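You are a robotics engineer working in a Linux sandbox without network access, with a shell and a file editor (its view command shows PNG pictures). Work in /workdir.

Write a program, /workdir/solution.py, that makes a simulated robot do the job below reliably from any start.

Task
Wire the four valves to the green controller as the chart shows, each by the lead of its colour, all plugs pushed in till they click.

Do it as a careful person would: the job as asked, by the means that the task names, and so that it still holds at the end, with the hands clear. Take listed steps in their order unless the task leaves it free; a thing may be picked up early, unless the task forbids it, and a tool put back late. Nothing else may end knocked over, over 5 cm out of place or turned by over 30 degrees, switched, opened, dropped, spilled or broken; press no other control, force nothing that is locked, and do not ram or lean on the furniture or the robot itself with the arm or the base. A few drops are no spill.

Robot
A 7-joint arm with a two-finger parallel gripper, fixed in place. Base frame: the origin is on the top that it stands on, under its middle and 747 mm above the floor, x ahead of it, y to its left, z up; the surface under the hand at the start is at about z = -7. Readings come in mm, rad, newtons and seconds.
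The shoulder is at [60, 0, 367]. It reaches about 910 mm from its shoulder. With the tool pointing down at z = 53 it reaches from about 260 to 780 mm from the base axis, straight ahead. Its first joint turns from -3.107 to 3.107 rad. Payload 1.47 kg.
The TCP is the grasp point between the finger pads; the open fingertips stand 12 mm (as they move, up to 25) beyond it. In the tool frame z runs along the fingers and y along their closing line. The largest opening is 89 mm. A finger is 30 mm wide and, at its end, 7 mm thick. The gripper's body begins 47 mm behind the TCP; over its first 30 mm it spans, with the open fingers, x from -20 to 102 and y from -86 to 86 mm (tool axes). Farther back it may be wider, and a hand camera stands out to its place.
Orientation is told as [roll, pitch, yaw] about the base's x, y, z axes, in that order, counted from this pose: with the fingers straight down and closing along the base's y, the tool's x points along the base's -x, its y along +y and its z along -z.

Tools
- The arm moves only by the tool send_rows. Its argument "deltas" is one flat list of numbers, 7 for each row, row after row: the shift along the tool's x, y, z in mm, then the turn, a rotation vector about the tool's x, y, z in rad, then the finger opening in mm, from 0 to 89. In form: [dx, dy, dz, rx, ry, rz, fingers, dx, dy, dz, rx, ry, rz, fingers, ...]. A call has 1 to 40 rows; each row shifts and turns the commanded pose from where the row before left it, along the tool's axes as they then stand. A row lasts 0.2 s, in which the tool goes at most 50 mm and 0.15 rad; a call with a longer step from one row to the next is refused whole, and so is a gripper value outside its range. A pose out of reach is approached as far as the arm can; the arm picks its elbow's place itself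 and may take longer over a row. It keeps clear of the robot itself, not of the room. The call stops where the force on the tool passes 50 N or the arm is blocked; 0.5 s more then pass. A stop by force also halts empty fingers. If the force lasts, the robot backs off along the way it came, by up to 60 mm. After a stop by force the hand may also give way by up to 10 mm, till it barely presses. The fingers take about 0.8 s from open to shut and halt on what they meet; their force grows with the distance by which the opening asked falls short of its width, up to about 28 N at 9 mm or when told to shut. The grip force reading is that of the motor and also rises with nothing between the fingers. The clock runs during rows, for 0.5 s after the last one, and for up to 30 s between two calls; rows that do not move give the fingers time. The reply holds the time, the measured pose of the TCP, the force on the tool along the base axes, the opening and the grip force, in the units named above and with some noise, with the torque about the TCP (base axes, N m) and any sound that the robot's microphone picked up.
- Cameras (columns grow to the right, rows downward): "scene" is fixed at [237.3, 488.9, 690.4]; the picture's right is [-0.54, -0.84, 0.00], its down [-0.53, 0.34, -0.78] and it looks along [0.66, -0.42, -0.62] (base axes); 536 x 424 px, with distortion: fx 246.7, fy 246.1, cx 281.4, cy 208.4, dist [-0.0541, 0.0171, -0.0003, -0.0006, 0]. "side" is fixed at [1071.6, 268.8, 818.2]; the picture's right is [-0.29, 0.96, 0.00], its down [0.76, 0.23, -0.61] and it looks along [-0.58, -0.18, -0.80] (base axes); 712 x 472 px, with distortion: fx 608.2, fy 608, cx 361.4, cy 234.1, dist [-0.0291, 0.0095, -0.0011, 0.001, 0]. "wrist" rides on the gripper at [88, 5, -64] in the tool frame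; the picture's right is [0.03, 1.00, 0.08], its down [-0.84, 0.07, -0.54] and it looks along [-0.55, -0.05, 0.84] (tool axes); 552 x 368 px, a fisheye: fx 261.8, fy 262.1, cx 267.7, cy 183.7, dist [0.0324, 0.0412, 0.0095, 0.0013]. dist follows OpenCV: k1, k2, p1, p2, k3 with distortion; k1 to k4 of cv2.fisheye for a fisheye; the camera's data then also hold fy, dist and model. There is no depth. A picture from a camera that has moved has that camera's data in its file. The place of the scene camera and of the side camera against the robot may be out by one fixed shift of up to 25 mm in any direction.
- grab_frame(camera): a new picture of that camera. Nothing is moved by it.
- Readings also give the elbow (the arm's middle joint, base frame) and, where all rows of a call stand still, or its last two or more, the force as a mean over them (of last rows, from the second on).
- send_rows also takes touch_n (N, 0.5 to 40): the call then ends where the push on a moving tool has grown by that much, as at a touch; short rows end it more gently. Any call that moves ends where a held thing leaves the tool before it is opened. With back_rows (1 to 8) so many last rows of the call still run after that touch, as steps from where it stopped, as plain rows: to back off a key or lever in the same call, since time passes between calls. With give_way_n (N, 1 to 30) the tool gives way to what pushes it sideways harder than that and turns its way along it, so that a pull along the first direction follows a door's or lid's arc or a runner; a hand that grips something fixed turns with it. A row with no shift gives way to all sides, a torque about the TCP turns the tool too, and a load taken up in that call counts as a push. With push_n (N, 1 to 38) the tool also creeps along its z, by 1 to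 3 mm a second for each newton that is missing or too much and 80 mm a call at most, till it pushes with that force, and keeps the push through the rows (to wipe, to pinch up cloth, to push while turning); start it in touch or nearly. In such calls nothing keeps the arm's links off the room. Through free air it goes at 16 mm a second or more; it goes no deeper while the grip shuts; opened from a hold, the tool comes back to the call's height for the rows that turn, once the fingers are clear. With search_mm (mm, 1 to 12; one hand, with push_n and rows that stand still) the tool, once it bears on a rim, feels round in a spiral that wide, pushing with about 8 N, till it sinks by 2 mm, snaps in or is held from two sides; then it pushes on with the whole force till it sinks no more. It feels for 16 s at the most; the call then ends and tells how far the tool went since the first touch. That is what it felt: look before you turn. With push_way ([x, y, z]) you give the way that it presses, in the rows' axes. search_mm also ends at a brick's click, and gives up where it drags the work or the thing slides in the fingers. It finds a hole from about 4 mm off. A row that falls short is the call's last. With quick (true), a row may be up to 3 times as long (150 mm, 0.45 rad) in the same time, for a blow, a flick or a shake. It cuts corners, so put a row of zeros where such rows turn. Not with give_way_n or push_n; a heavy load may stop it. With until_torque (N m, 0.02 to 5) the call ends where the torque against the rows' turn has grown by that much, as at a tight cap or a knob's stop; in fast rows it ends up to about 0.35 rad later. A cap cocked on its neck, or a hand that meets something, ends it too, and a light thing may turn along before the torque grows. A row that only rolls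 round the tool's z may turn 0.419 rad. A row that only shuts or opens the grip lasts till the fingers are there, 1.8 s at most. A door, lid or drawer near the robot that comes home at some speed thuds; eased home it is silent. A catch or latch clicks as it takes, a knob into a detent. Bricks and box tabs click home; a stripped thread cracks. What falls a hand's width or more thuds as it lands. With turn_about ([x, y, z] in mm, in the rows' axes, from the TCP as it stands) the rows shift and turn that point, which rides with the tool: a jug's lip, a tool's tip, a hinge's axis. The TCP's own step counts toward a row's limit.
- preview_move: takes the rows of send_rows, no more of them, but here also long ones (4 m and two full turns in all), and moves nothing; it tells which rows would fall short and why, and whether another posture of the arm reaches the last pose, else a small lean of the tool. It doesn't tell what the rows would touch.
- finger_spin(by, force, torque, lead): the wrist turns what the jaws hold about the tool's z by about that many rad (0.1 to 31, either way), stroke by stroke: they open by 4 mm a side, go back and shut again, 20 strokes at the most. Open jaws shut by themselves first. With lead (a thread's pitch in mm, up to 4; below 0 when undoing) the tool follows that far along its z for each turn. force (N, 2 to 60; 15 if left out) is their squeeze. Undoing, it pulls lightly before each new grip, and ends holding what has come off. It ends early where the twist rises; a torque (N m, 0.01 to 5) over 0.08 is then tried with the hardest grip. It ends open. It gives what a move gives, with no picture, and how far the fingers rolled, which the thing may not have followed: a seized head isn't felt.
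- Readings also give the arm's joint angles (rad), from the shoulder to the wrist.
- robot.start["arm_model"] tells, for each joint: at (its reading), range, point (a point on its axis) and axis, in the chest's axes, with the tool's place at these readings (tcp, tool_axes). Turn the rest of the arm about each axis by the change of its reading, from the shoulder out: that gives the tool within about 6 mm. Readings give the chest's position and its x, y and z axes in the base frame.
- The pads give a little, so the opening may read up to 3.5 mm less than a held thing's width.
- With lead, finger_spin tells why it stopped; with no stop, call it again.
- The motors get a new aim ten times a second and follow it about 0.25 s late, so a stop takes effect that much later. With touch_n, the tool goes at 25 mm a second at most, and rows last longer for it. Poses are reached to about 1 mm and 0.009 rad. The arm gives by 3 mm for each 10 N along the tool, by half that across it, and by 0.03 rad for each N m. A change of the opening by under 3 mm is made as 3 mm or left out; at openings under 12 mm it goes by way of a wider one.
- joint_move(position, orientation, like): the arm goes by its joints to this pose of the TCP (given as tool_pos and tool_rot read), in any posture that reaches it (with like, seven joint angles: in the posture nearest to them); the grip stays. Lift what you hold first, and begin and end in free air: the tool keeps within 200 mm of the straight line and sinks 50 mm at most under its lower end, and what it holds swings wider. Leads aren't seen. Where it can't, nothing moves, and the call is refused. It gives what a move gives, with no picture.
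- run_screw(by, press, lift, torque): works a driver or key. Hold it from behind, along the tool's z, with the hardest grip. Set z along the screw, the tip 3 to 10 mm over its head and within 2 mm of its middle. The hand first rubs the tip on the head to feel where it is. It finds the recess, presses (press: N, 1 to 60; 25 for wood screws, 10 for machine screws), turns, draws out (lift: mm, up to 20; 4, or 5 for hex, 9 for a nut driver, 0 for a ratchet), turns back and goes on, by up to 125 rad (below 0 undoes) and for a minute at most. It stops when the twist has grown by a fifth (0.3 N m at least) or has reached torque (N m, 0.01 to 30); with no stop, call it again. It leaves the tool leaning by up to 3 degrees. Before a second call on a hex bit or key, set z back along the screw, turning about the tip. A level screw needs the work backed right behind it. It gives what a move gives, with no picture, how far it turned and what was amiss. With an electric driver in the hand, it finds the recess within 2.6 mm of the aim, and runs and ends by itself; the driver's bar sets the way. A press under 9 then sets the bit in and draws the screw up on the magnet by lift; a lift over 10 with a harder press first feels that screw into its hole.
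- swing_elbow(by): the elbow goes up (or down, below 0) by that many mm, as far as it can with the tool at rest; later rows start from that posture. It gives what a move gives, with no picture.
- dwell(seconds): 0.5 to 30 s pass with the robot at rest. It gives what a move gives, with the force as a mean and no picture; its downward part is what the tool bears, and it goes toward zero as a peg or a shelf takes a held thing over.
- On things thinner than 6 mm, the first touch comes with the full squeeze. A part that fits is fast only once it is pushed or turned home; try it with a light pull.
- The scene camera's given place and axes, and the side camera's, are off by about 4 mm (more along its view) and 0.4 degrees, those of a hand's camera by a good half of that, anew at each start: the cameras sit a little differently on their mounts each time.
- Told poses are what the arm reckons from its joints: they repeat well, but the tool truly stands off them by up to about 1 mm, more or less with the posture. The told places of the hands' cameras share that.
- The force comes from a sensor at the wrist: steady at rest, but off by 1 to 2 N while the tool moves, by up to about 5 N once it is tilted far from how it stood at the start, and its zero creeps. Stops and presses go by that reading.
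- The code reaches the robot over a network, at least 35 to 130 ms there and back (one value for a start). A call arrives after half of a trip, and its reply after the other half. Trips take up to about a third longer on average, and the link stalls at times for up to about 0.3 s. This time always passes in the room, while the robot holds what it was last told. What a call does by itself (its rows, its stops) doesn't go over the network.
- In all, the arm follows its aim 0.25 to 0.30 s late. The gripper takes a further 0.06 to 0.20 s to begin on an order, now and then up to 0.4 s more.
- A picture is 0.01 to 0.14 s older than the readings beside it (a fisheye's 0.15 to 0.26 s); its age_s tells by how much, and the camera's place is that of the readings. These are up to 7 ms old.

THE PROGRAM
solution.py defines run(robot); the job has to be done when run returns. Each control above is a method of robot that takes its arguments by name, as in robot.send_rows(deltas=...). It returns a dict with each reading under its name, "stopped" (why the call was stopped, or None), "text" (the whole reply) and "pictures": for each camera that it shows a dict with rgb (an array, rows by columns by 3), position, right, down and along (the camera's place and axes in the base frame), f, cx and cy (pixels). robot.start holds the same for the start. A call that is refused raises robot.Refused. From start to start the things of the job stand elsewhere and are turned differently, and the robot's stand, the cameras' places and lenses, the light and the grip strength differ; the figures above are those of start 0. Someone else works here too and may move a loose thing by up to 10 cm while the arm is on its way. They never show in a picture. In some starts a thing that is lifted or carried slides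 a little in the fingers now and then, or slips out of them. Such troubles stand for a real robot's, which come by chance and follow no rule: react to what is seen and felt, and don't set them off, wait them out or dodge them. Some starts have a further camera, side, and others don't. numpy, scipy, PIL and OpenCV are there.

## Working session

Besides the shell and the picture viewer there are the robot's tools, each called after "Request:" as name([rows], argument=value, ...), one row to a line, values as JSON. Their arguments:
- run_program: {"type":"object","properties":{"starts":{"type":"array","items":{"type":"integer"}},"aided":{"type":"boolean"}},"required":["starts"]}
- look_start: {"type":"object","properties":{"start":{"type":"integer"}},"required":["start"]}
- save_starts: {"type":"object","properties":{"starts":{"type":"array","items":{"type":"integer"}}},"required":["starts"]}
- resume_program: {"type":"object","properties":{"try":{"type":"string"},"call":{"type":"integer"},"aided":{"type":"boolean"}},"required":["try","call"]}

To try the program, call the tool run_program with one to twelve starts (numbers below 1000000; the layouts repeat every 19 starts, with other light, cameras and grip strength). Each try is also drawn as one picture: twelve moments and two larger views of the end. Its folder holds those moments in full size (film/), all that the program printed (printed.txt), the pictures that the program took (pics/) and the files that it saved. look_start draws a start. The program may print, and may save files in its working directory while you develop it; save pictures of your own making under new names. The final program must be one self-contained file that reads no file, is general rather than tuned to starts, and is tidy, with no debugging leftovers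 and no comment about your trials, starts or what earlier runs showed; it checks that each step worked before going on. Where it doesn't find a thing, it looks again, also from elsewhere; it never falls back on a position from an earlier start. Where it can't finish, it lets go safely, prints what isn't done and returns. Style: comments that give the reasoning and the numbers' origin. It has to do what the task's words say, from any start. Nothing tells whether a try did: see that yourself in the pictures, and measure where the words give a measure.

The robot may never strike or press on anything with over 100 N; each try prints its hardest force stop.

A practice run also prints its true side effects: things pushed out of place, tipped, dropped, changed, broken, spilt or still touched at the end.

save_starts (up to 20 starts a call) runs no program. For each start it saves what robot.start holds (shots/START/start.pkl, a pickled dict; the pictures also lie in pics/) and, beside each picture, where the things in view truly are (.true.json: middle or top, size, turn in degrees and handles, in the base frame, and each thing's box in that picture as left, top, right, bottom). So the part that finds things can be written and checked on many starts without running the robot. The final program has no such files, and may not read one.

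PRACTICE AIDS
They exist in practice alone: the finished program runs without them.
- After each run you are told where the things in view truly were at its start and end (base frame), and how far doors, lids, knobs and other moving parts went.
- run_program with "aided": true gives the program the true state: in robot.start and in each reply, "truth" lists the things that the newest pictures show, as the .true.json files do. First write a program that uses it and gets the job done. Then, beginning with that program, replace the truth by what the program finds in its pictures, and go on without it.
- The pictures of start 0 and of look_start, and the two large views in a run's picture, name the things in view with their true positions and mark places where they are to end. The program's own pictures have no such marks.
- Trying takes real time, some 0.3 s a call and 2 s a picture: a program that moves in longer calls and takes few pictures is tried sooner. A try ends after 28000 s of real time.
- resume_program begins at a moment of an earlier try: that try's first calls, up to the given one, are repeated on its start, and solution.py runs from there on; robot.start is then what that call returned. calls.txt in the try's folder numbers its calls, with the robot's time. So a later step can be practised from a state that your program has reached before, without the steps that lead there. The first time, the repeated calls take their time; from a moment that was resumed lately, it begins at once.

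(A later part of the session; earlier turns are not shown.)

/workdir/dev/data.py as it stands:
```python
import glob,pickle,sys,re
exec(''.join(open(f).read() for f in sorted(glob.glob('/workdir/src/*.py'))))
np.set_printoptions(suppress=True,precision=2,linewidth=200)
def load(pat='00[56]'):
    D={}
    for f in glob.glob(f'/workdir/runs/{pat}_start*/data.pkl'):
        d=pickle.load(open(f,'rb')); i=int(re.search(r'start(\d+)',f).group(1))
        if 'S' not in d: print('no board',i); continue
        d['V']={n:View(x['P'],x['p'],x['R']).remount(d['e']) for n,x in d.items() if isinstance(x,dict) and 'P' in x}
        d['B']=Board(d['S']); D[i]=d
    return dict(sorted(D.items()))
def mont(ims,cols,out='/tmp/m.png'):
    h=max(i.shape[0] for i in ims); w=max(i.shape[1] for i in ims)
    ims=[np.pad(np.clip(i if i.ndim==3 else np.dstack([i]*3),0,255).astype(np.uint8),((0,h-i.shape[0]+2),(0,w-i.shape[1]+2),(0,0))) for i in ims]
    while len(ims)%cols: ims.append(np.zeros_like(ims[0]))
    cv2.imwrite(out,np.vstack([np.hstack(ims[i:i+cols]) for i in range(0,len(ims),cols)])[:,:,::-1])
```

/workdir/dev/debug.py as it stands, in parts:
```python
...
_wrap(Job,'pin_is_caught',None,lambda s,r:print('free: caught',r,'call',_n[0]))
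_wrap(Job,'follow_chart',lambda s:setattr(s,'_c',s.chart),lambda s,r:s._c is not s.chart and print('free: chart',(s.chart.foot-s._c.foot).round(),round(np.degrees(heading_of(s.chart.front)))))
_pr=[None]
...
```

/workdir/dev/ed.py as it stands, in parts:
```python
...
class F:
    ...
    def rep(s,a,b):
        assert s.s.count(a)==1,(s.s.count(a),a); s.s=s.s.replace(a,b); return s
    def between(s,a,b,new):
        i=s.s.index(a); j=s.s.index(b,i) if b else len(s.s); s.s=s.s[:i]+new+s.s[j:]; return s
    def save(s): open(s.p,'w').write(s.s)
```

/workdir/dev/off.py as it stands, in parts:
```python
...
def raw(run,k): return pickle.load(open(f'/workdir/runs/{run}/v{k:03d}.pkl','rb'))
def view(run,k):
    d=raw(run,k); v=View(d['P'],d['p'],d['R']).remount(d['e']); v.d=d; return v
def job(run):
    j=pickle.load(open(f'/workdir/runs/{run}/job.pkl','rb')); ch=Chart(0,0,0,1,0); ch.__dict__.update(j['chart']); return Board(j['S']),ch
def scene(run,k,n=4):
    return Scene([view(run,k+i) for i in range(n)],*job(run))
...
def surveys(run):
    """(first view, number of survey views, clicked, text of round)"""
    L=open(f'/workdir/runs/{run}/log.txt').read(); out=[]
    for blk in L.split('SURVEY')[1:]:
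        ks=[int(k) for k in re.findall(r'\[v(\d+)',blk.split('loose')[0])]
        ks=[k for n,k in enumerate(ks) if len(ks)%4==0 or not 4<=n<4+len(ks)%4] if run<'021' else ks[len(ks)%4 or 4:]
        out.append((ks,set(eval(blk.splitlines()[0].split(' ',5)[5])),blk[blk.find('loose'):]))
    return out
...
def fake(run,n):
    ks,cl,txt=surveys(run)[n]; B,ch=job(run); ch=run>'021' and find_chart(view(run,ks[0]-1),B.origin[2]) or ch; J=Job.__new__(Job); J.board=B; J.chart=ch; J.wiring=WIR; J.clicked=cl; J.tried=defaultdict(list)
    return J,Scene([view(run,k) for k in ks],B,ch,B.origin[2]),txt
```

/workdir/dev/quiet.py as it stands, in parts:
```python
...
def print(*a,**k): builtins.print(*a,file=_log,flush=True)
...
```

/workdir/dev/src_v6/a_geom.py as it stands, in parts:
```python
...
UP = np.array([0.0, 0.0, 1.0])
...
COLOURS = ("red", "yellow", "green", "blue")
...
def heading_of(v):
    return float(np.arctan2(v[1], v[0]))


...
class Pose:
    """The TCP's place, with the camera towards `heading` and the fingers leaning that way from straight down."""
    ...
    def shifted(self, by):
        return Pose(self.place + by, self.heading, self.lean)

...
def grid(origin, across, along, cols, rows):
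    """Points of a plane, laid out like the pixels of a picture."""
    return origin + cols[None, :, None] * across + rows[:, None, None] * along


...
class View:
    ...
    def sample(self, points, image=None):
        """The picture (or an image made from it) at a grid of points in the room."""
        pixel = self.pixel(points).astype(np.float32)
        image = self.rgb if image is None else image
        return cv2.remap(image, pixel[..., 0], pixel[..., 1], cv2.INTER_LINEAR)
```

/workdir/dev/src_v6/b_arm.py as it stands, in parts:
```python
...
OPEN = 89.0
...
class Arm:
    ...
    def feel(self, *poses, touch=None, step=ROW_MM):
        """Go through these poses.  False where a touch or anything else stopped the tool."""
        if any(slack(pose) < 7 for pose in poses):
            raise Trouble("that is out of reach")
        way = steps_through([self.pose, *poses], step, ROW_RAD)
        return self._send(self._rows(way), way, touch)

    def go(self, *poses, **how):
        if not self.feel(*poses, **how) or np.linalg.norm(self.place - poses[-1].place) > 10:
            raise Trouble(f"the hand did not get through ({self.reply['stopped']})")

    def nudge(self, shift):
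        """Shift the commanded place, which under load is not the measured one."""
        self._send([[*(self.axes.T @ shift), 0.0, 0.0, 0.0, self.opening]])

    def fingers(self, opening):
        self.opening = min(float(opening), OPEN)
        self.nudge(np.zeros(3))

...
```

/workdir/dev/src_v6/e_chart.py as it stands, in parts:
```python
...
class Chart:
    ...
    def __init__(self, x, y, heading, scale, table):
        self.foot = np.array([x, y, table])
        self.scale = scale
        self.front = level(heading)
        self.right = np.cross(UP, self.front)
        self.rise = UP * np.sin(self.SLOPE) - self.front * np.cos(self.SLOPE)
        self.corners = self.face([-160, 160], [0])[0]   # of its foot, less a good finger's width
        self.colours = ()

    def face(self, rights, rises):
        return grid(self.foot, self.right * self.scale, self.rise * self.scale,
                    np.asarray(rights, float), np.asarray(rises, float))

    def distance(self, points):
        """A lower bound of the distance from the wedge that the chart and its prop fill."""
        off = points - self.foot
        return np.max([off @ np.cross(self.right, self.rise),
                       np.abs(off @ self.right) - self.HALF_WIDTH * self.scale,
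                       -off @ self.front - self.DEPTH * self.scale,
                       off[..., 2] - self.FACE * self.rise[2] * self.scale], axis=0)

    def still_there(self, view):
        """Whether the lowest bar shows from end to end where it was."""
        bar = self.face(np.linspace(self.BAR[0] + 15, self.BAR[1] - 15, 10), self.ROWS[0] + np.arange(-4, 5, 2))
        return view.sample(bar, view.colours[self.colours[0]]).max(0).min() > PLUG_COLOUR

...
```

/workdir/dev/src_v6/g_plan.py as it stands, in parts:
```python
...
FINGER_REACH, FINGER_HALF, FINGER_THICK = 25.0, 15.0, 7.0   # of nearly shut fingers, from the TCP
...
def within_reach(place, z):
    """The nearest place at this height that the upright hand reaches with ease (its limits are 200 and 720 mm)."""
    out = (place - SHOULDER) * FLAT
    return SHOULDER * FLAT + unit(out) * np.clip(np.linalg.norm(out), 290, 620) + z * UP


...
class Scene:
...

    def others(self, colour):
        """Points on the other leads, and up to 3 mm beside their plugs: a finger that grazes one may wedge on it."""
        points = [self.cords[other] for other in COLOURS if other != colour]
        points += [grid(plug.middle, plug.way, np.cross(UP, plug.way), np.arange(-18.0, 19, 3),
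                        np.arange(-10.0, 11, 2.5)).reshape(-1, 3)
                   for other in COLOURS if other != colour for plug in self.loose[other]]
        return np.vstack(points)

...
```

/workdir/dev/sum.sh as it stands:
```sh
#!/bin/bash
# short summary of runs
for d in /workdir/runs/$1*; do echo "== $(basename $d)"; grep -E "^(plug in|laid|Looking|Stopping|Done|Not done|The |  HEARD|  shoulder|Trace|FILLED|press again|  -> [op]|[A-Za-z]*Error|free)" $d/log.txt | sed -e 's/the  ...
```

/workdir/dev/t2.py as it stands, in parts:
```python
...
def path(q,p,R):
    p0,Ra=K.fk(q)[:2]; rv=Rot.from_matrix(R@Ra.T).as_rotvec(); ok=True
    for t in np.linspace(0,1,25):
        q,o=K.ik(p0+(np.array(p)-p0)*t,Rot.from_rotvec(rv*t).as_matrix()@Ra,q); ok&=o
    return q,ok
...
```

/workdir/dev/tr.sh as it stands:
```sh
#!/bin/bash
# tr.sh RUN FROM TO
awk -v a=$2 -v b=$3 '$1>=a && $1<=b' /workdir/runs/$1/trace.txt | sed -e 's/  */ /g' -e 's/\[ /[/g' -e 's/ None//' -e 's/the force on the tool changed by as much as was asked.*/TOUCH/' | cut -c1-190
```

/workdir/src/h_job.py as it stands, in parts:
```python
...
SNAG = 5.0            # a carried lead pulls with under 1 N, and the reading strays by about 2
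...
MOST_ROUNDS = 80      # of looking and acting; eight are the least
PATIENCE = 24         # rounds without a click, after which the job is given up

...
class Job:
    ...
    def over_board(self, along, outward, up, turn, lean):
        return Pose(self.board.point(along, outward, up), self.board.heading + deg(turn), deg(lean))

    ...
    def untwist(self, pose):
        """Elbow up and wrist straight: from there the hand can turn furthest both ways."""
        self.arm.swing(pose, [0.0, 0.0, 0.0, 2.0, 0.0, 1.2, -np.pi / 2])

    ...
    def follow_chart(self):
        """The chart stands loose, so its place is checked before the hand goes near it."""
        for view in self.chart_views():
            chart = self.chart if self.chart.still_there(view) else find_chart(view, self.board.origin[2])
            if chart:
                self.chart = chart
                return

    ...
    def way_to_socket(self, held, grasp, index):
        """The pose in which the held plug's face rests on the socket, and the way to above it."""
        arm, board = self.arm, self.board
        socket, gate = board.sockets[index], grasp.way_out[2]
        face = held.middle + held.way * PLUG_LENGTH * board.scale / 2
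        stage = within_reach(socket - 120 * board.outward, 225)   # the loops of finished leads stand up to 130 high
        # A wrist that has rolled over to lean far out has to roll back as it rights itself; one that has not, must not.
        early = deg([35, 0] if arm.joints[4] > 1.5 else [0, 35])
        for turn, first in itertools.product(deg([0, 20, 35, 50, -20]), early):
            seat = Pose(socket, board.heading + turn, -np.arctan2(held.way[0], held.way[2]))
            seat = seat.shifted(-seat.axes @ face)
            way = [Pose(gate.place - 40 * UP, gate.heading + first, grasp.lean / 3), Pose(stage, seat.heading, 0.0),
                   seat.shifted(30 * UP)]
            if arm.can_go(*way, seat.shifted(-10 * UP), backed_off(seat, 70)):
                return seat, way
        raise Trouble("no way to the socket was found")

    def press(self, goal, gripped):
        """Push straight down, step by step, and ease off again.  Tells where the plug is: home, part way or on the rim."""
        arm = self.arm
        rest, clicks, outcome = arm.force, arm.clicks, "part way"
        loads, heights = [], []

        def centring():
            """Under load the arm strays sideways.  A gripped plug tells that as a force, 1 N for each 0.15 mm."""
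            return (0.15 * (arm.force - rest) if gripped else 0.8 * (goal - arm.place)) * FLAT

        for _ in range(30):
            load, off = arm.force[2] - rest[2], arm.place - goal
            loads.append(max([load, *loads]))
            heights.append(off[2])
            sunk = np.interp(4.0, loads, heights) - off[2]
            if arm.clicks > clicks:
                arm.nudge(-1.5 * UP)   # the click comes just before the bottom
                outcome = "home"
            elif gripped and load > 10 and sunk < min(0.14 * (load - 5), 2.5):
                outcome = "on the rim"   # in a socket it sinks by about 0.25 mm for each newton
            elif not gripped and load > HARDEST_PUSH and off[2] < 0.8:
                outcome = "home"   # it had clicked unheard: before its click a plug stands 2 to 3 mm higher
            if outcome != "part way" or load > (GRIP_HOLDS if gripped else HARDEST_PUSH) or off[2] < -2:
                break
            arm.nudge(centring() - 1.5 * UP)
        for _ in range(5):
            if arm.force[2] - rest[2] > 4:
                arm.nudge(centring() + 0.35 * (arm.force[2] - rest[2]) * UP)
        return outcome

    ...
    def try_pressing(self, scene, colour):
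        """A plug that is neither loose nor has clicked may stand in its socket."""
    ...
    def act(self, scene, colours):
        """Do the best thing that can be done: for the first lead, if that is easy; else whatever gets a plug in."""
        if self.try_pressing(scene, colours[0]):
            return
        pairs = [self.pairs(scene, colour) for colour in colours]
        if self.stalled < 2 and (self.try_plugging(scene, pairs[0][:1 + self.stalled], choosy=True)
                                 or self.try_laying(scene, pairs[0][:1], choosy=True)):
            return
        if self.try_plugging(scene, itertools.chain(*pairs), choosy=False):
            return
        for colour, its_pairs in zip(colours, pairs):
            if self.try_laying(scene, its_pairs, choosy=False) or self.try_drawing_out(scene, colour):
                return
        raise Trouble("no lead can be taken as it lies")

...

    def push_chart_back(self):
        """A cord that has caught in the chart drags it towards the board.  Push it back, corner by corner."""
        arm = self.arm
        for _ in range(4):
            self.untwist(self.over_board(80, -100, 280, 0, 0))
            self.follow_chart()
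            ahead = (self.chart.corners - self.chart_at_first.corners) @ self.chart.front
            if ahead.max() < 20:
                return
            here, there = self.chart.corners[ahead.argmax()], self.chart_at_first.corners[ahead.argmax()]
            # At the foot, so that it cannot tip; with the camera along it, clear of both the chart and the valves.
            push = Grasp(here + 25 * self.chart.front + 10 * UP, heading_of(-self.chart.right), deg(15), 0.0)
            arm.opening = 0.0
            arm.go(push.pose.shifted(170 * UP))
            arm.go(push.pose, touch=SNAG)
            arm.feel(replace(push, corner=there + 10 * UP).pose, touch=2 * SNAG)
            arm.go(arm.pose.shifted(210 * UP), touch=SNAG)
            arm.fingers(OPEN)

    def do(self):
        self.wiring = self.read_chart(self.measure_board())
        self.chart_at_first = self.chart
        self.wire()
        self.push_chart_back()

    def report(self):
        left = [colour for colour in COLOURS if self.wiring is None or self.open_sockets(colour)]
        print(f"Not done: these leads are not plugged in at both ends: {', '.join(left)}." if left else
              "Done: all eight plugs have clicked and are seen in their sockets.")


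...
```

View /tmp/m.png

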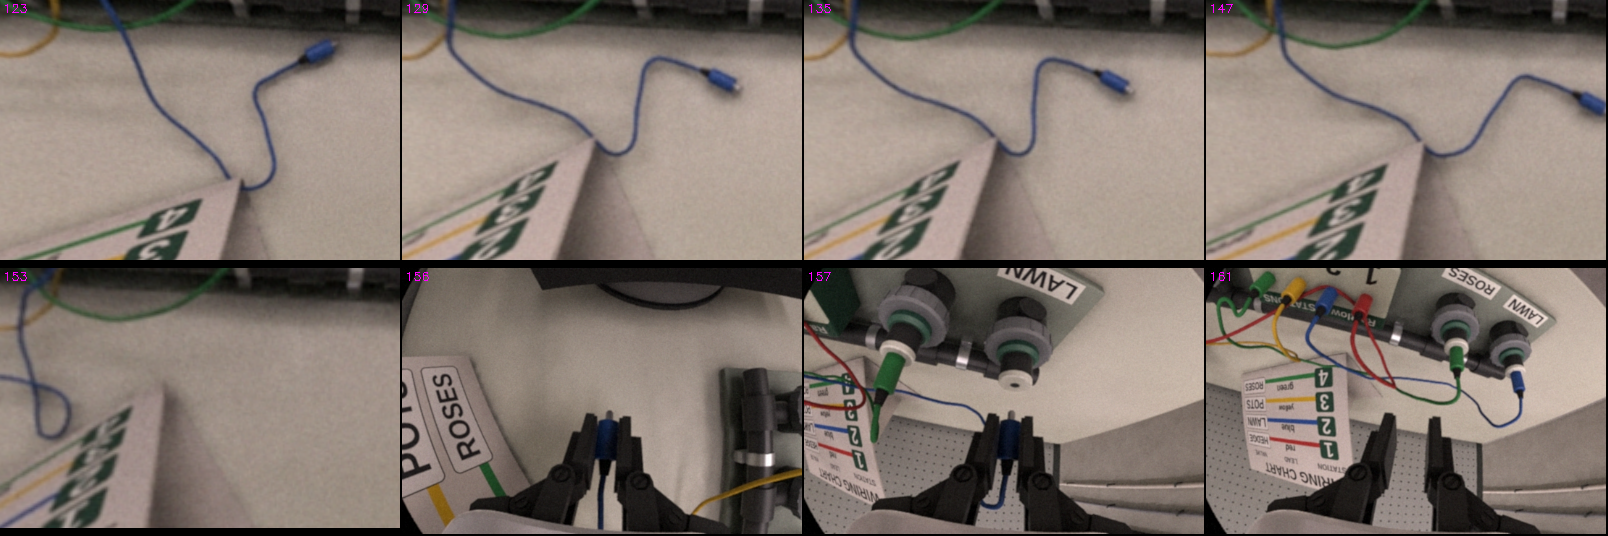

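```bash
cd /workdir/dev && cat ed.py && cat > /workdir/dev/e1.py <<'E'
from ed import F
F('src/e_chart.py').rep("""        self.corners = self.face([-160, 160], [0])[0]   # of its foot, less a good finger's width
""","").rep('''    def still_there(self, view):''','''    def handles(self):
        """Where a push slides it without tipping it, and the way out from there: its foot's ends and its two edges."""
        return (np.vstack([self.face([-160, 160], [14])[0], self.face([-self.HALF_WIDTH, self.HALF_WIDTH], [120])[0]]),
                np.array([self.front, self.front, -self.right, self.right]))

    def still_there(self, view):''').save()
F('src/g_plan.py').rep('''    def others(self, colour):''','''    def touches_chart(self, colour):
        return np.sum(self.chart.distance(self.cords[colour]) < 8) > 10

    def others(self, colour):''').save()
F('src/h_job.py').rep('''            way = [Pose(gate.place - 40 * UP, gate.heading + first, grasp.lean / 3), Pose(stage, seat.heading, 0.0),
                   seat.shifted(30 * UP)]
''','''            # Over those loops and in from the labels' side, so that none is pushed ahead and caught under the plug.
            beyond = seat.shifted(25 * board.outward)
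            way = [Pose(gate.place - 40 * UP, gate.heading + first, grasp.lean / 3), Pose(stage, seat.heading, 0.0),
                   beyond.shifted((165 - socket[2]) * UP), beyond.shifted(25 * UP), seat.shifted(25 * UP)]
''').rep('''            if arm.clicks > clicks:
                arm.nudge(-1.5 * UP)   # the click comes just before the bottom
                outcome = "home"
''','''            if arm.clicks > clicks:
                arm.nudge(-1.5 * UP)   # the click comes just before the bottom
                sunk += off[2] - (arm.place - goal)[2]
                outcome = "home" if sunk > 1.8 else "held up"   # a true click lets it sink by 2.5 mm or more
''').rep('''Tells where the plug is: home, part way or on the rim."""''','''Tells how far the plug has come."""''').between('''    def push_chart_back(self):''','''    def do(self):''','''    def chart_overhang(self):
        """By how much each of the chart's handles stands out from where it was at first."""
        places, ways = self.chart.handles()
        return np.sum((places - self.chart_at_first.handles()[0]) * ways, axis=1)

    def push_chart_back(self):
        """A cord that has caught in the chart drags it along.  Push it back, each time where it stands out most."""
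        arm = self.arm
        for pushes in itertools.count():
            self.untwist(self.over_board(80, -100, 280, 0, 0))
            self.follow_chart()
            overhang, (places, ways) = self.chart_overhang(), self.chart.handles()
            if overhang.max() < CHART_IN_PLACE or pushes == 10:
                return
            worst = overhang.argmax()
            # The camera points along the foot, or away from an edge: clear of both the chart and the valves.
            heading = heading_of(-self.chart.right if worst < 2 else self.chart.front)
            start = Pose(places[worst] + 30 * ways[worst] + FINGER_REACH * UP, heading, 0.0)
            high = replace(start, place=within_reach(start.place + 60 * self.chart.front, 310))
            arm.opening = 0.0
            arm.go(high, start.shifted(120 * UP + 20 * self.chart.front))
            arm.go(start, touch=SNAG)
            # Slowly, or the first knock would pass for a stop.  The chart slides at under 2 N.
            arm.feel(start.shifted((FINGER_THICK - 30 - min(overhang[worst], 70)) * ways[worst]), touch=3 * SNAG, step=2)
            arm.go(start, start.shifted(120 * UP + 20 * self.chart.front), touch=SNAG)
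            arm.go(high)
            arm.fingers(OPEN)

''').rep('''PATIENCE = 24 ''','''CHART_IN_PLACE = 20.0   # well inside the 50 mm allowed, and well over the 7 mm to which it is seen
PATIENCE = 24 ''').rep('''        if self.try_pressing(scene, colours[0]):
''','''        if self.stalled < PATIENCE / 3:   # a cord that touches the chart may drag it into the way of the others
            colours = [colour for colour in colours if not scene.touches_chart(colour)] or colours
        if self.try_pressing(scene, colours[0]):
''').rep('''              "Done: all eight plugs have clicked and are seen in their sockets.")
''','''              "All eight plugs have clicked and are seen in their sockets.")
        if self.wiring and self.chart_overhang().max() > 2 * CHART_IN_PLACE:
            print(f"Not done: the chart stands {self.chart_overhang().max():.0f} mm from its place.")
''').save()
E
python3 e1.py; cd ..; grep -n "def do\|def chart_overhang" src/h_job.py; sed -i 's/Done|Not done/Done|All eight|Not done/; s/s\/^Done\.\*\/Done\//s\/^\\(Done\\|All eight\\).*\/Done\//' dev/sum.sh; cd dev; cat > touch.py <<'E'
from off import *
import os
for run in sorted(os.path.basename(p) for p in glob.glob('/workdir/runs/0*_*') if os.path.basename(p)[:3] in ('015','021','025')):
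    J,sc,t=fake(run,0); print(run,int(run[9:])%19,{c[0]:int(np.sum(sc.chart.distance(sc.cords[c])<8)) for c in COLOURS})
E
python3 touch.py
```

```text
import re
class F:
    def __init__(s,n): s.p='/workdir/'+n; s.s=open(s.p).read()
    def rep(s,a,b):
        assert s.s.count(a)==1,(s.s.count(a),a); s.s=s.s.replace(a,b); return s
    def between(s,a,b,new):
        i=s.s.index(a); j=s.s.index(b,i) if b else len(s.s); s.s=s.s[:i]+new+s.s[j:]; return s
    def save(s): open(s.p,'w').write(s.s)
461:    def chart_overhang(self):
489:    def do(self):
015_start20 1 {'r': 0, 'y': 0, 'g': 0, 'b': 0}
015_start21 2 {'r': 0, 'y': 0, 'g': 0, 'b': 42}
015_start24 5 {'r': 0, 'y': 0, 'g': 0, 'b': 0}
015_start25 6 {'r': 0, 'y': 0, 'g': 0, 'b': 476}
015_start26 7 {'r': 0, 'y': 0, 'g': 0, 'b': 0}
015_start28 9 {'r': 0, 'y': 0, 'g': 0, 'b': 54}
015_start31 12 {'r': 0, 'y': 0, 'g': 0, 'b': 0}
015_start32 13 {'r': 0, 'y': 0, 'g': 0, 'b': 0}
021_start41 3 {'r': 0, 'y': 0, 'g': 0, 'b': 0}
021_start42 4 {'r': 0, 'y': 0, 'g': 0, 'b': 57}
021_start46 8 {'r': 0, 'y': 0, 'g': 0, 'b': 0}
021_start49 11 {'r': 0, 'y': 0, 'g': 0, 'b': 0}
025_start43 5 {'r': 0, 'y': 0, 'g': 0, 'b': 0}
025_start47 9 {'r': 0, 'y': 0, 'g': 0, 'b': 72}
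025_start51 13 {'r': 0, 'y': 0, 'g': 0, 'b': 0}
025_start61 4 {'r': 0, 'y': 0, 'g': 0, 'b': 69}
025_start68 11 {'r': 0, 'y': 0, 'g': 0, 'b': 0}
025_start80 4 {'r': 0, 'y': 0, 'g': 0, 'b': 42}
```

```bash
cd /workdir/dev && cat > e1.py <<'E'
from ed import F
F('src/h_job.py').rep('''                sunk += off[2] - (arm.place - goal)[2]
                outcome = "home" if sunk > 1.8 else "held up"   # a true click lets it sink by 2.5 mm or more
''','''                left = arm.place[2] - goal[2]
                # It sinks by 2.5 mm or more as it clicks, unless something lies under it.
                outcome = "home" if gripped or left < 0.8 or sunk + off[2] - left > 1.8 else "held up"
''').save()
E
python3 e1.py; cd ..; ./build.sh dev/quiet.py dev/debug.py
```

```text
(no output)
```

Request:
run_program(starts=[99,118,50,52])

```text
start 99: the program ran to its end; ended at 2089 s after 1181 calls; force stops 0; side effects: none; picture: runs/026_start99/film.png
truly, at the start (base frame, mm): red lead middle [577.0, -72.0, -5.0]; red plug middle [852.0, -107.0, 0.0], turned -93.0 degrees; red plug middle [302.0, -46.0, 0.0], turned 14.0 degrees; blue lead middle [601.0, -129.0, -3.0]; blue plug middle [872.0, -146.0, 0.0], turned -83.0 degrees; blue plug middle [330.0, -87.0, 0.0], turned 98.0 degrees; yellow lead middle [482.0, -28.0, -5.0]; yellow plug middle [754.0, -32.0, 0.0], turned -75.0 degrees; yellow plug middle [215.0, 38.0, 0.0], turned -110.0 degrees; green lead middle [400.0, -16.0, -3.0]; green plug middle [624.0, -115.0, 0.0], turned 131.0 degrees; green plug middle [173.0, 23.0, 1.0], turned 133.0 degrees
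truly, at the end (base frame, mm): red lead middle [452.0, 49.0, 67.0]; red plug middle [556.0, 123.0, 63.0], turned -93.0 degrees; red plug middle [343.0, 129.0, 89.0], turned 2.0 degrees; blue lead middle [623.0, -75.0, 30.0]; blue plug middle [828.0, -176.0, 0.0], turned -73.0 degrees; blue plug middle [520.0, 125.0, 63.0], turned 74.0 degrees; yellow lead middle [384.0, 52.0, 82.0]; yellow plug middle [484.0, 127.0, 63.0], turned -94.0 degrees; yellow plug middle [254.0, 134.0, 89.0], turned 161.0 degrees; green lead middle [513.0, 60.0, 99.0]; green plug middle [661.0, 113.0, 89.0], turned -53.0 degrees; green plug middle [449.0, 129.0, 63.0], turned 66.0 degrees; wiring chart middle [464.0, -281.0, 126.0], turned -167.0 degrees

start 118: the program ran to its end; ended at 2603 s after 1474 calls; force stops 0; side effects: none; picture: runs/026_start118/film.png
truly, at the start (base frame, mm): red lead middle [577.0, -72.0, -5.0]; red plug middle [852.0, -107.0, 0.0], turned -93.0 degrees; red plug middle [302.0, -46.0, 0.0], turned 14.0 degrees; blue lead middle [601.0, -129.0, -3.0]; blue plug middle [872.0, -146.0, 0.0], turned -83.0 degrees; blue plug middle [330.0, -87.0, 0.0], turned 98.0 degrees; yellow lead middle [482.0, -28.0, -5.0]; yellow plug middle [754.0, -32.0, 0.0], turned -75.0 degrees; yellow plug middle [215.0, 38.0, 0.0], turned -110.0 degrees; green lead middle [400.0, -16.0, -3.0]; green plug middle [624.0, -115.0, 0.0], turned 131.0 degrees; green plug middle [173.0, 23.0, 1.0], turned 133.0 degrees
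truly, at the end (base frame, mm): red lead middle [472.0, 52.0, 70.0]; red plug middle [556.0, 124.0, 63.0], turned -95.0 degrees; red plug middle [343.0, 129.0, 89.0], turned -116.0 degrees; blue lead middle [624.0, -71.0, 31.0]; blue plug middle [822.0, -174.0, 0.0], turned -74.0 degrees; blue plug middle [520.0, 125.0, 63.0], turned 74.0 degrees; yellow lead middle [380.0, 56.0, 69.0]; yellow plug middle [485.0, 127.0, 63.0], turned -93.0 degrees; yellow plug middle [253.0, 134.0, 89.0], turned 164.0 degrees; green lead middle [661.0, -48.0, 3.0]; green plug middle [562.0, -21.0, 0.0], turned 31.0 degrees; green plug middle [592.0, -47.0, 1.0], turned -127.0 degrees; wiring chart middle [464.0, -279.0, 126.0], turned -166.0 degrees

start 50: the program ran to its end; ended at 1004 s after 586 calls; force stops 0; side effects: none; picture: runs/026_start50/film.png
truly, at the start (base frame, mm): red lead middle [437.0, 52.0, -1.0]; red plug middle [709.0, 44.0, 3.0], turned 74.0 degrees; red plug middle [207.0, -43.0, 3.0], turned -18.0 degrees; blue lead middle [579.0, -4.0, -1.0]; blue plug middle [860.0, 34.0, 3.0], turned -79.0 degrees; blue plug middle [298.0, -52.0, 3.0], turned 100.0 degrees; yellow lead middle [561.0, 67.0, -2.0]; yellow plug middle [837.0, 89.0, 3.0], turned 94.0 degrees; yellow plug middle [287.0, 37.0, 3.0], turned -83.0 degrees; green lead middle [518.0, 4.0, -1.0]; green plug middle [787.0, -38.0, 3.0], turned -121.0 degrees; green plug middle [240.0, -36.0, 3.0], turned 98.0 degrees; wiring chart middle [464.0, -203.0, 119.0], turned -164.0 degrees
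truly, at the end (base frame, mm): red lead middle [414.0, 120.0, 69.0]; red plug middle [542.0, 205.0, 64.0], turned -159.0 degrees; red plug middle [333.0, 182.0, 90.0], turned 110.0 degrees; blue lead middle [638.0, 121.0, 89.0]; blue plug middle [734.0, 216.0, 90.0], turned -92.0 degrees; blue plug middle [506.0, 202.0, 64.0], turned 96.0 degrees; yellow lead middle [390.0, 121.0, 72.0]; yellow plug middle [471.0, 199.0, 64.0], turned -86.0 degrees; yellow plug middle [245.0, 175.0, 90.0], turned -124.0 degrees; green lead middle [549.0, 109.0, 94.0]; green plug middle [646.0, 209.0, 90.0], turned -111.0 degrees; green plug middle [436.0, 196.0, 64.0], turned 95.0 degrees; wiring chart middle [464.0, -203.0, 119.0], turned -164.0 degrees

start 52: the program ran to its end; ended at 1481 s after 874 calls; force stops 0; side effects: none; picture: runs/026_start52/film.png
truly, at the start (base frame, mm): red lead middle [603.0, -20.0, -2.0]; red plug middle [849.0, -57.0, 2.0], turned 114.0 degrees; red plug middle [336.0, 11.0, 2.0], turned 82.0 degrees; blue lead middle [523.0, -140.0, -3.0]; blue plug middle [803.0, -122.0, 2.0], turned -94.0 degrees; blue plug middle [280.0, -235.0, 2.0], turned 151.0 degrees; yellow lead middle [488.0, -17.0, -2.0]; yellow plug middle [760.0, -14.0, 2.0], turned 114.0 degrees; yellow plug middle [224.0, -6.0, 2.0], turned -117.0 degrees; green lead middle [481.0, -72.0, 0.0]; green plug middle [735.0, -184.0, 2.0], turned 147.0 degrees; green plug middle [210.0, -71.0, 2.0], turned -144.0 degrees; wiring chart middle [600.0, -333.0, 118.0], turned -169.0 degrees
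truly, at the end (base frame, mm): red lead middle [440.0, 24.0, 84.0]; red plug middle [559.0, 105.0, 65.0], turned -94.0 degrees; red plug middle [345.0, 110.0, 91.0], turned 110.0 degrees; blue lead middle [596.0, 75.0, 118.0]; blue plug middle [753.0, 92.0, 91.0], turned -61.0 degrees; blue plug middle [523.0, 107.0, 65.0], turned 81.0 degrees; yellow lead middle [372.0, 30.0, 77.0]; yellow plug middle [487.0, 109.0, 65.0], turned -81.0 degrees; yellow plug middle [256.0, 114.0, 91.0], turned 88.0 degrees; green lead middle [545.0, 25.0, 67.0]; green plug middle [664.0, 96.0, 91.0], turned -140.0 degrees; green plug middle [451.0, 110.0, 65.0], turned 87.0 degrees; wiring chart middle [600.0, -333.0, 118.0], turned -169.0 degrees
```

```bash
cd /workdir && dev/sum.sh 026
```

```text
== 026_start118
+y3|lay|+y0|+r5|!TOUCH;|lay|+r1|rim*7|+b4|free: chart [-74. 53. 0.] 117|lay|free: chart [-3. -1. 0.] 118|F|lay|free: chart [0. 0. 0.] 118|!TOUCH;|free: chart [0. 0. 0.] 118|lay|free: chart [-0. -0. 0.] 118|F|lay|free: chart [-0. 0. 0.] 118|lay|free: chart [-0. 0. 0.] 118|!no lead can be taken as it lies.|free: chart [ 0. -1. 0.] 118|!no lead can be taken as it lies.|free: chart [-1. 2. 0.] 118|!no lead can be taken as it lies.|free: chart [ 1. -1. 0.] 118|lay|free: chart [ 0. -0. 0.] 118|lay|free: chart [1. 1. 0.] 117|lay|free: chart [-1. -1. 0.] 118|lay|free: chart [-0. -0. 0.] 118|F|!no lead can be taken as it lies.|free: chart [0. 0. 0.] 118|F|!no lead can be taken as it lies.|free: chart [ 0. -0. 0.] 118|F|!no lead can be taken as it lies.|free: chart [-0. -0. 0.] 118|!no lead can be taken as it lies.|free: chart [0. 0. 0.] 118|!no lead can be taken as it lies.|free: chart [0. 0. 0.] 118|!no lead can be taken as it lies.|free: chart [ 0. -0. 0.] 118|!no lead can be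 taken as it lies.|free: chart [-0. -0. 0.] 118|F|!no lead can be taken as it lies.|free: chart [0. 0. 0.] 118|F|!no lead can be taken as it lies.|free: chart [ 0. -0. 0.] 118|F|!no lead can be taken as it lies.|free: chart [0. 0. 0.] 118|F|!no lead can be taken as it lies.|free: chart [-0. 0. 0.] 118|free: chart [ 31. -39. 0.] 108|free: chart [ 13. -33. 0.] 102|free: chart [29. 12. 0.] 103|Not done: these leads are not plugged in at both ends: green, blue.|
== 026_start50
+y3|+y0|lay|+r1|+r5|+b4|+b7|part way|free: caught True call 416|shoulder|+g2|rim|+g6|F|Done|
== 026_start52
+y0|+g2|+g6|+b7|lay|+b4|!no lead can be taken as it lies.|+r5|rim*7|part way|free: caught True call 520|shoulder|part way|shoulder|!8.3 not one cord.|!9.0 not one cord.|lay|+y3|lay*2|+r1|F|Done|
== 026_start99
+y3|lay|+y0|+r5|lay|+r1|+g6|lay*4|thud|lay|+g2|+b4|free: chart [-72. 54. 0.] 117|!no lead can be taken as it lies.|free: chart [-0. 0. 0.] 117|!no lead can be taken as it lies.|free: chart [-0. -0. 0.] 117|!no lead can be taken as it lies.|free: chart [-0. 0. 0.] 117|!no lead can be taken as it lies.|free: chart [-0. -0. 0.] 117|!no lead can be taken as it lies.|free: chart [-0. -0. 0.] 117|!no lead can be taken as it lies.|free: chart [0. 0. 0.] 117|!no lead can be taken as it lies.|free: chart [-0. -0. 0.] 117|!no lead can be taken as it lies.|free: chart [-0. 0. 0.] 117|!no lead can be taken as it lies.|free: chart [-0. -0. 0.] 117|!no lead can be taken as it lies.|free: chart [0. 0. 0.] 117|!no lead can be taken as it lies.|free: chart [ 0. -0. 0.] 117|!no lead can be taken as it lies.|free: chart [-0. -0. 0.] 117|!no lead can be taken as it lies.|free: chart [0. 0. 0.] 117|!no lead can be taken as it lies.|free: chart [-1. -0. 0.] 117|!no lead can be taken as it lies.|free: chart [0. 0.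 0.] 117|!no lead can be taken as it lies.|free: chart [-0. 0. 0.] 117|!no lead can be taken as it lies.|free: chart [0. 0. 0.] 117|!no lead can be taken as it lies.|free: chart [ 0. -0. 0.] 117|!no lead can be taken as it lies.|free: chart [-0. -0. 0.] 117|!no lead can be taken as it lies.|free: chart [0. 0. 0.] 117|!no lead can be taken as it lies.|free: chart [-0. -0. 0.] 117|!no lead can be taken as it lies.|free: chart [-0. -0. 0.] 117|!no lead can be taken as it lies.|free: chart [-0. -0. 0.] 117|!no lead can be taken as it lies.|free: chart [-0. 0. 0.] 117|free: chart [ 31. -39. 0.] 107|free: chart [ 13. -32. 0.] 101|free: chart [25. 9. 0.] 102|Not done: these leads are not plugged in at both ends: blue.|
```

```bash
cd /workdir && cat > dev/ins.sh <<'E'
#!/bin/bash
# ins.sh RUN "colour idx": the pushes of that insertion
awk -v k="plug in $2" 'index($0,k)==1{p=1} /SURVEY/{p=0} p{print}' /workdir/runs/$1/log.txt | sed -e 's/[][]/ /g' -e 's/  */ /g' | awk '/push/{printf "%.1f/%.0f%s ", $4,$7,($10?"*":""); next} {print $0}'
E
chmod +x dev/ins.sh; dev/ins.sh 026_start52 "red 5"; dev/ins.sh 026_start118 "red 1"; cd dev; python3 - <<'E'
import re
s=open('debug.py').read()
s=s.replace("s._c is not s.chart and print","np.linalg.norm(s.chart.foot-s._c.foot)>4 and print"); open('debug.py','w').write(s)
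E
cat > before.py <<'E'
from off import *
ims=[]
for a in sys.argv[1:]:
    run,key=a.split(':')
    L=open(f'/workdir/runs/{run}/log.txt').read()
    blk=L[L.rfind('plug in '+key):]
    ks=[int(k) for k in re.findall(r'\[v(\d+)',blk[:blk.find('push')])]
    for k in ks[-3:]:
        im=raw(run,k)['P']['rgb'][60:330,100:440].copy(); cv2.putText(im,f'{run}:{k}',(3,14),0,.5,(255,255,0)); ims.append(im)
mont(ims,3)
E
python3 before.py "026_start52:red 5" "026_start118:red 1"
```

```text
plug in red 5 828. -52. 8. 819. -46. 2. -31. 37. 27 1
 approach 819. -46. 2. -31. 37. 27 1
 v70 call 423 
 closed 821. -45. 2. -34. 37. 27 1 -2.7 14.7
 v71 call 432 
 in hand 0.23 0. 0.22 14.7 centre 2.19 0. 28.65 
 v72 call 440 
 in hand 0.05 0. 0.05 14.7 centre 2.24 0. 28.7 
9.7/2 9.6/7 9.6/10 9.5/11  -> on the rim
9.0/2 8.9/5 8.8/9 8.9/11  -> on the rim
9.1/1 8.1/3 7.4/6 7.2/9 7.0/11 7.0/13  -> on the rim
8.6/0 8.5/4 8.4/7 8.3/11  -> on the rim
9.4/4 9.4/7 9.2/10  -> on the rim
9.3/3 9.2/7 9.2/9 9.1/12  -> on the rim
9.6/3 9.5/5 9.5/9 9.4/11  -> on the rim
9.2/3 9.1/5 7.0/4 6.9/7 6.7/9 6.4/14 6.3/16 6.3/18 6.1/21 5.7/22 5.1/25 4.7/27 4.2/28  -> part way
free: caught True call 520
 shoulder
7.1/0 6.5/1 6.4/4 6.2/6 6.1/9 6.0/11 5.9/13 5.5/15 5.4/18 5.0/19 5.0/21 3.9/23 3.8/26 3.6/28 3.6/30 3.5/33 3.3/35 3.2/37 3.2/40 2.2/40 2.1/42 2.0/46  -> part way
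 shoulder
10.2/0 7.8/0 6.9/0 5.3/1 4.2/1 2.6/1 2.5/3 2.4/7 2.3/8 2.2/12 2.1/13 1.4/16 0.7/16* -0.5/16  -> home
plug in red 1 410. -29. 1. 418. -29. -7. 181. 57. 27 -1
 approach 418. -29. -7. 181. 57. 27 -1
 v57 call 334 
 closed 417. -28. -7. 182. 57. 27 -1 -0.4 14.8
 v58 call 343 
 in hand -0.26 0. -0.34 14.8 centre -1.88 0. 31.01 
 v59 call 351 
 in hand 0.19 0. 0.25 14.8 centre -1.69 0. 31.26 
9.3/0 8.8/6 8.8/9 8.5/12  -> on the rim
9.0/-0 8.9/5 8.8/9 8.6/13  -> on the rim
8.9/1 8.9/7 8.8/10 8.8/16  -> on the rim
8.5/0 8.3/6 8.3/9 7.9/13  -> on the rim
8.7/2 8.7/7 8.7/10 8.6/13  -> on the rim
9.0/2 8.9/7 8.8/10 8.6/15  -> on the rim
8.8/0 8.6/7 8.5/10 8.3/15  -> on the rim
8.8/0 8.6/3 7.4/5 6.5/7 5.6/10 5.3/12 4.5/15 4.0/18 3.3/20 0.7/18* -0.4/18  -> home
```

View /tmp/m.png

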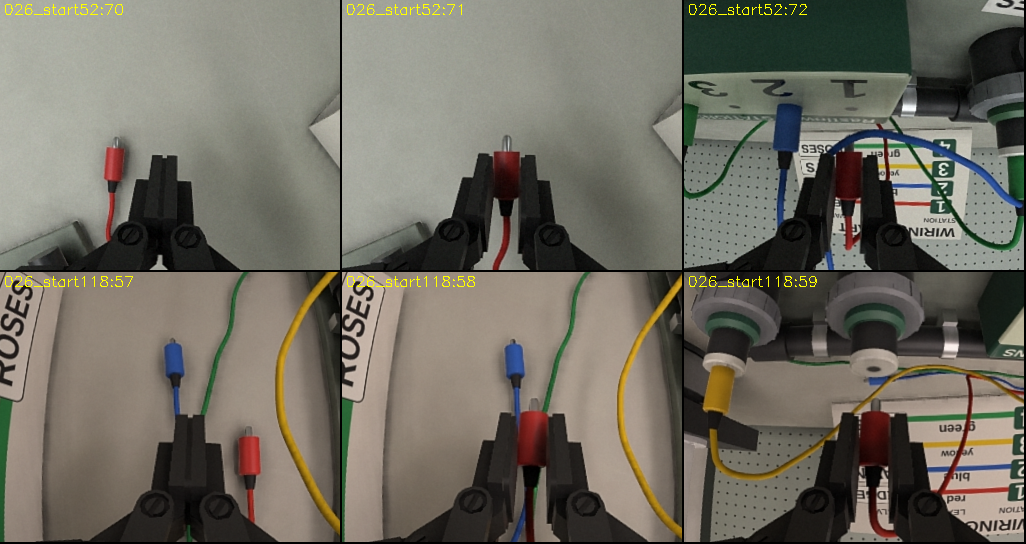

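```bash
cd /workdir && awk 'index($0,"plug in red 1")==1{p=1} /SURVEY/{p=0} p{print}' runs/026_start118/log.txt | grep -B1 -E "\->" | grep push | sed -e 's/  */ /g'; dev/tr.sh 026_start118 346 356; cd dev; python3 - <<'E'
from off import *
T={'026_start118':[(253,134),(343,129),(449,129),(485,127),(520,125),(556,124),(661,113),(750,109)],'026_start99':[(254,134),(343,129),(449,129),(484,127),(520,125),(556,123),(661,113),(750,109)],'026_start52':[(256,114),(345,110),(451,110),(487,109),(523,107),(559,105),(664,96),(753,92)],'026_start50':[(245,175),(333,182),(436,196),(471,199),(506,202),(542,205),(646,209),(734,216)]}
for r,t in T.items():
    B,ch=job(r); print(r,(B.sockets[:,:2]-t).T.round(1).tolist())
E
```

```text
 push [0.87 0.97 8.52] [-1.01 -0.7 11.85] 14.8 
 push [0.22 1.44 8.61] [-0.9 0.23 13.25] 14.8 
 push [0.24 0.83 8.76] [-2.07 -1.69 15.56] 14.8 
 push [0.08 1.85 7.91] [-0.95 0.49 12.73] 14.8 
 push [ 0.12 -0.02 8.55] [-1.59 -1.92 13.13] 14.8 
 push [-0.05 0.71 8.6 ] [-2.52 -0.32 15.17] 14.8 
 push [-0.36 1.35 8.3 ] [-2.76 -0.31 14.53] 14.8 
 push [ 2.4 1.4 -0.43] [ 0.02 -1.09 17.72] 14.8 
346 652.7 [349. 9.5 224.7] [87. 0.] F [-0.05 -1.06 0.3 ] w 14.8 q [-0.65 -0.61 0.71 2.79 0.5 0.9 -1.88] 
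347 661.0 [345. 174.3 196.6] [87. -37.] F [-0.96 -0.33 -0.29] w 14.8 q [-0.2 0.3 1.04 2.28 -0.63 1.37 -0.28] 
348 664.3 [345.3 174.7 136.8] [87. -37.] F [-0.79 -0.33 0.09] w 14.8 q [-0.09 0.48 0.92 2.28 -0.78 1.3 -0.14] 
349 666.3 [344.4 149.6 137.7] [87. -38.] F [-0.74 -0.54 -0.1 ] w 14.8 q [-0.16 0.43 0.94 2.35 -0.79 1.27 -0.16] 
350 667.4 [344.4 149.6 137.7] [87. -38.] F [-0.69 -0.49 0.03] w 14.8 q [-0.16 0.43 0.94 2.35 -0.79 1.27 -0.16] 
352 668.9 [343.2 149.1 127.1] [87. -37.] F [-0.86 -0.46 -0.19] w 14.8 q [-0.15 0.46 0.92 2.35 -0.81 1.25 -0.14] 
353 670.5 [344.5 149.9 123.1] [88. -38.] F [-0.93 -0.21 -0.28] w 14.8 q [-0.14 0.48 0.91 2.34 -0.83 1.25 -0.13] 
354 671.7 [344.5 149.9 121.8] [88. -38.] F [-0.9 -0.45 -0.19] w 14.8 q [-0.13 0.48 0.9 2.34 -0.84 1.25 -0.13] 
355 672.9 [344.6 150.2 121.3] [88. -38.] F [-2.11 -0.76 5.9 ] w 14.8 q [-0.13 0.49 0.9 2.34 -0.84 1.26 -0.12] 
356 674.0 [344.5 150.3 121.3] [87. -38.] F [-1.55 -0.76 8.52] w 14.8 q [-0.12 0.49 0.9 2.34 -0.84 1.26 -0.12] 
026_start118 [[0.4, -0.2, -0.6, -0.8, -0.0, -0.2, 0.0, 0.7], [-0.4, 0.3, 0.2, 0.4, 0.7, -0.1, 0.8, 0.4]]
026_start99 [[-0.5, 0.1, -0.3, 0.5, 0.4, 0.2, 0.3, 0.7], [-0.2, 0.3, 0.0, 0.2, 0.3, 0.5, 0.3, -0.2]]
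026_start52 [[0.1, 0.6, 0.3, 0.1, -0.2, -0.4, -0.2, 0.4], [-0.2, -0.2, 0.0, -0.6, -0.1, 0.3, -0.5, -0.5]]
026_start50 [[-0.5, -0.2, -0.0, 0.2, 0.4, -0.4, -0.3, -0.2], [-0.9, 0.1, -0.1, -0.1, -0.0, -0.0, 0.1, 0.6]]
```

```bash
cd /workdir/dev && python3 off.py 3 0.8 026_start52:66,69,72,73,77,-1; cd ..; dev/tr.sh 026_start52 433 439 | sed -e 's/ q \[[^]]*\]//'
```

```text
433 preview every row is in reach
434 732.5 [680.4 -3.5 149.6] [-31. 12.] F [0.52 -0.29 -0.6 ] w 14.7 
435 739.4 [553. -14.3 224.6] [88. -0.] F [0.42 -0.41 -0.66] w 14.7 
436 747.0 [561.1 149.1 194.9] [87. -47.] F [-0.2 -0.31 -0.27] w 14.7 
437 751.4 [561. 149.3 111.1] [87. -47.] F [-0.14 -0.12 -0.13] w 14.7 
438 753.3 [559.1 125.2 111.2] [87. -47.] F [-0.16 -0.19 -0.24] w 14.7 
439 754.4 [559.2 125.3 111.2] [87. -47.] F [-0.18 -0.14 -0.24] w 14.7 
```

View /tmp/m.png

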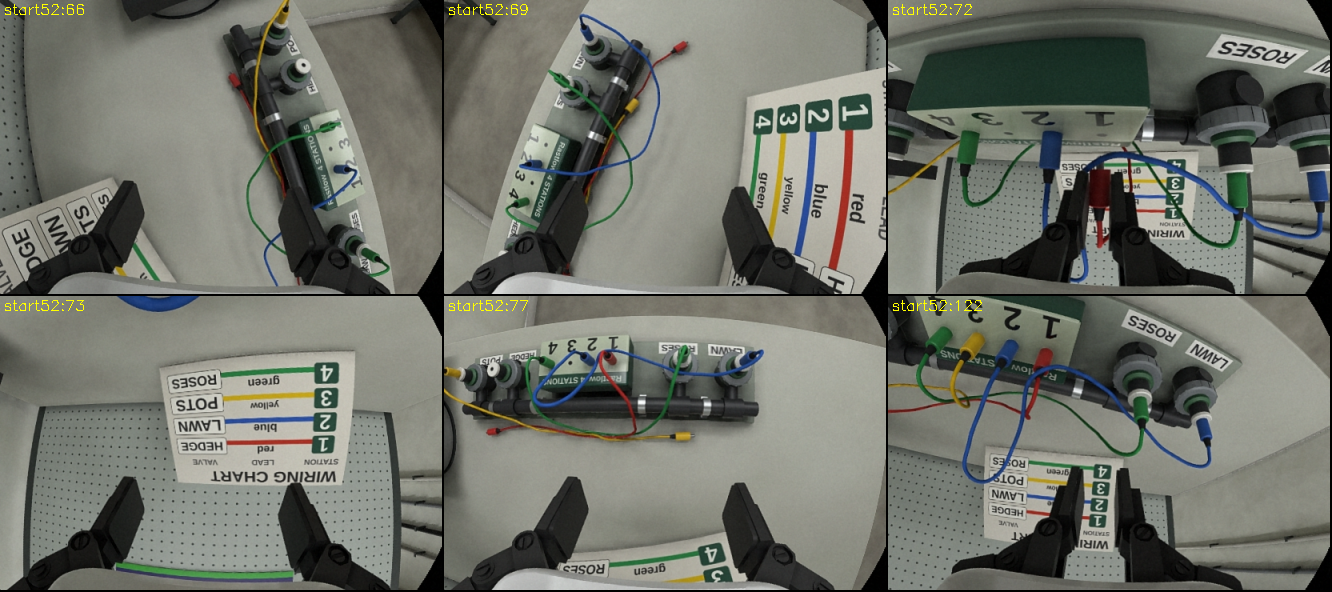

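```bash
cd /workdir/dev && cat > across.py <<'E'
from off import *
import os
runs=sorted(os.path.basename(p) for p in glob.glob('/workdir/runs/0*_*') if os.path.basename(p)[:3] in sys.argv[1].split(','))
R=[]
for run in runs:
    L=open(f'/workdir/runs/{run}/log.txt').read(); B,ch=job(run)
    for blk in L.split('plug in ')[1:]:
        blk=blk.split('SURVEY')[0]
        if 'push' not in blk: continue
        c,i=blk.split()[:2]; i=int(i)
        k=[int(k) for k in re.findall(r'\[v(\d+)',blk[:blk.find('push')])][-1]
        v=view(run,k)
        P=grid(B.sockets[i]+(30 if run<'026' else 25)*UP,-UP,v.tool_axes[:,1],np.arange(1.0,14),np.arange(-3.0,4))
        R.append((round(float(max(v.sample(P,v.colours[o]).max(1).min() for o in COLOURS if o!=c)),2),run[:3]+'_'+run[9:],c[0]+str(i),'S'*('shoulder' in blk)))
print(len(R),sorted(R)[::-1][:16])
E
python3 across.py 011,012,013,014,015,021,025,026
```

```text
348 [(0.75, '026_52', 'r5', 'S'), (0.73, '014_23', 'b4', ''), (0.71, '025_80', 'b4', 'S'), (0.71, '021_42', 'b4', ''), (0.7, '014_31', 'b4', 'S'), (0.69, '026_118', 'r1', ''), (0.62, '014_23', 'r1', ''), (0.57, '014_30', 'g2', ''), (0.54, '013_38', 'g2', ''), (0.53, '013_36', 'g2', ''), (0.52, '013_22', 'y0', ''), (0.51, '014_32', 'r1', ''), (0.48, '025_51', 'r5', ''), (0.48, '015_28', 'r5', ''), (0.47, '012_11', 'g2', ''), (0.46, '021_42', 'g2', '')]
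```

```bash
cd /workdir/dev && cat plot.py && python3 - <<'E'
from off import *
for run,ns in (('026_start118',(7,)),('026_start99',(12,13))):
  for n in ns:
    J,sc,t=fake(run,n); print(run,n,{c[0]:int(np.sum(sc.chart.distance(sc.cords[c])<8)) for c in COLOURS}); print('\n'.join(l for l in t.splitlines() if l.startswith(('loose','lay','plug'))))
E
python3 plot.py 4 026_start118:7,8,16 026_start99:7,8,9,10,11,12,13,14
```

```text
from off import *
COL=dict(red=(255,60,60),yellow=(255,220,0),green=(0,220,80),blue=(80,140,255))
def plot(sc,extra=(),s=.62):
    B=sc.board; im=np.zeros((int(640*s),int(840*s),3),np.uint8)
    top=lambda l:(int((l[0]+420)*s),int((80-l[1])*s)); side=lambda l:(int((l[0]+420)*s),int((630-l[2])*s))
    for lo,hi in B.PARTS*B.scale:
        for f in (top,side): cv2.rectangle(im,f(lo),f(hi),(90,90,90))
    ch=sc.chart; cv2.line(im,top(B.local(ch.foot-ch.right*200*ch.scale)),top(B.local(ch.foot+ch.right*200*ch.scale)),(200,200,200))
    for c in COLOURS:
        for l in B.local(sc.cords[c]):
            for f in (top,side): cv2.circle(im,f(l),0,COL[c])
        for p in sc.loose[c]: cv2.arrowedLine(im,top(B.local(p.middle-12*p.way)),top(B.local(p.middle+21*p.way)),COL[c],2,tipLength=.4)
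    for p in extra:
        for f in (top,side): cv2.circle(im,f(B.local(p)),3,(255,255,255))
    return im
if __name__=='__main__':
    ims=[]
    for a in sys.argv[2:]:
        r,ns=a.split(':')
        for n in ns.split(','):
            J,sc,txt=fake(r,int(n)); m=re.search(r'approach \[([^\]]*)\]',txt)
            im=plot(sc,[np.array(m.group(1).split(),float)] if m else []); cv2.putText(im,f'{r[9:]}:{n}',(3,12),0,.4,(255,255,255)); ims.append(im)
    mont(ims,int(sys.argv[1]))
026_start118 7 {'r': 0, 'y': 0, 'g': 27, 'b': 56}
loose {'r': [], 'y': [], 'g': [(648, -135, 0, -24), (163, 26, 0, -174)], 'b': [(335, -85, 0, -174), (870, -146, 1, 9)]}
lay? green 2 True
plug in blue 4 [335. -85.   0.] [341. -85.  -7.] [186.  57.] 27 -1
026_start99 12 {'r': 0, 'y': 0, 'g': 0, 'b': 46}
loose {'r': [], 'y': [], 'g': [(269, -40, 0, 179)], 'b': [(335, -85, 0, -172), (870, -147, 0, 8)]}
plug in green 2 [269. -40.   0.] [275. -40.  -7.] [179.  57.] 27 -1
026_start99 13 {'r': 0, 'y': 0, 'g': 0, 'b': 43}
loose {'r': [], 'y': [], 'g': [], 'b': [(335, -86, 0, -173), (869, -147, 0, 9)]}
plug in blue 4 [335. -86.   0.] [341. -85.  -7.] [187.  57.] 27 -1
```

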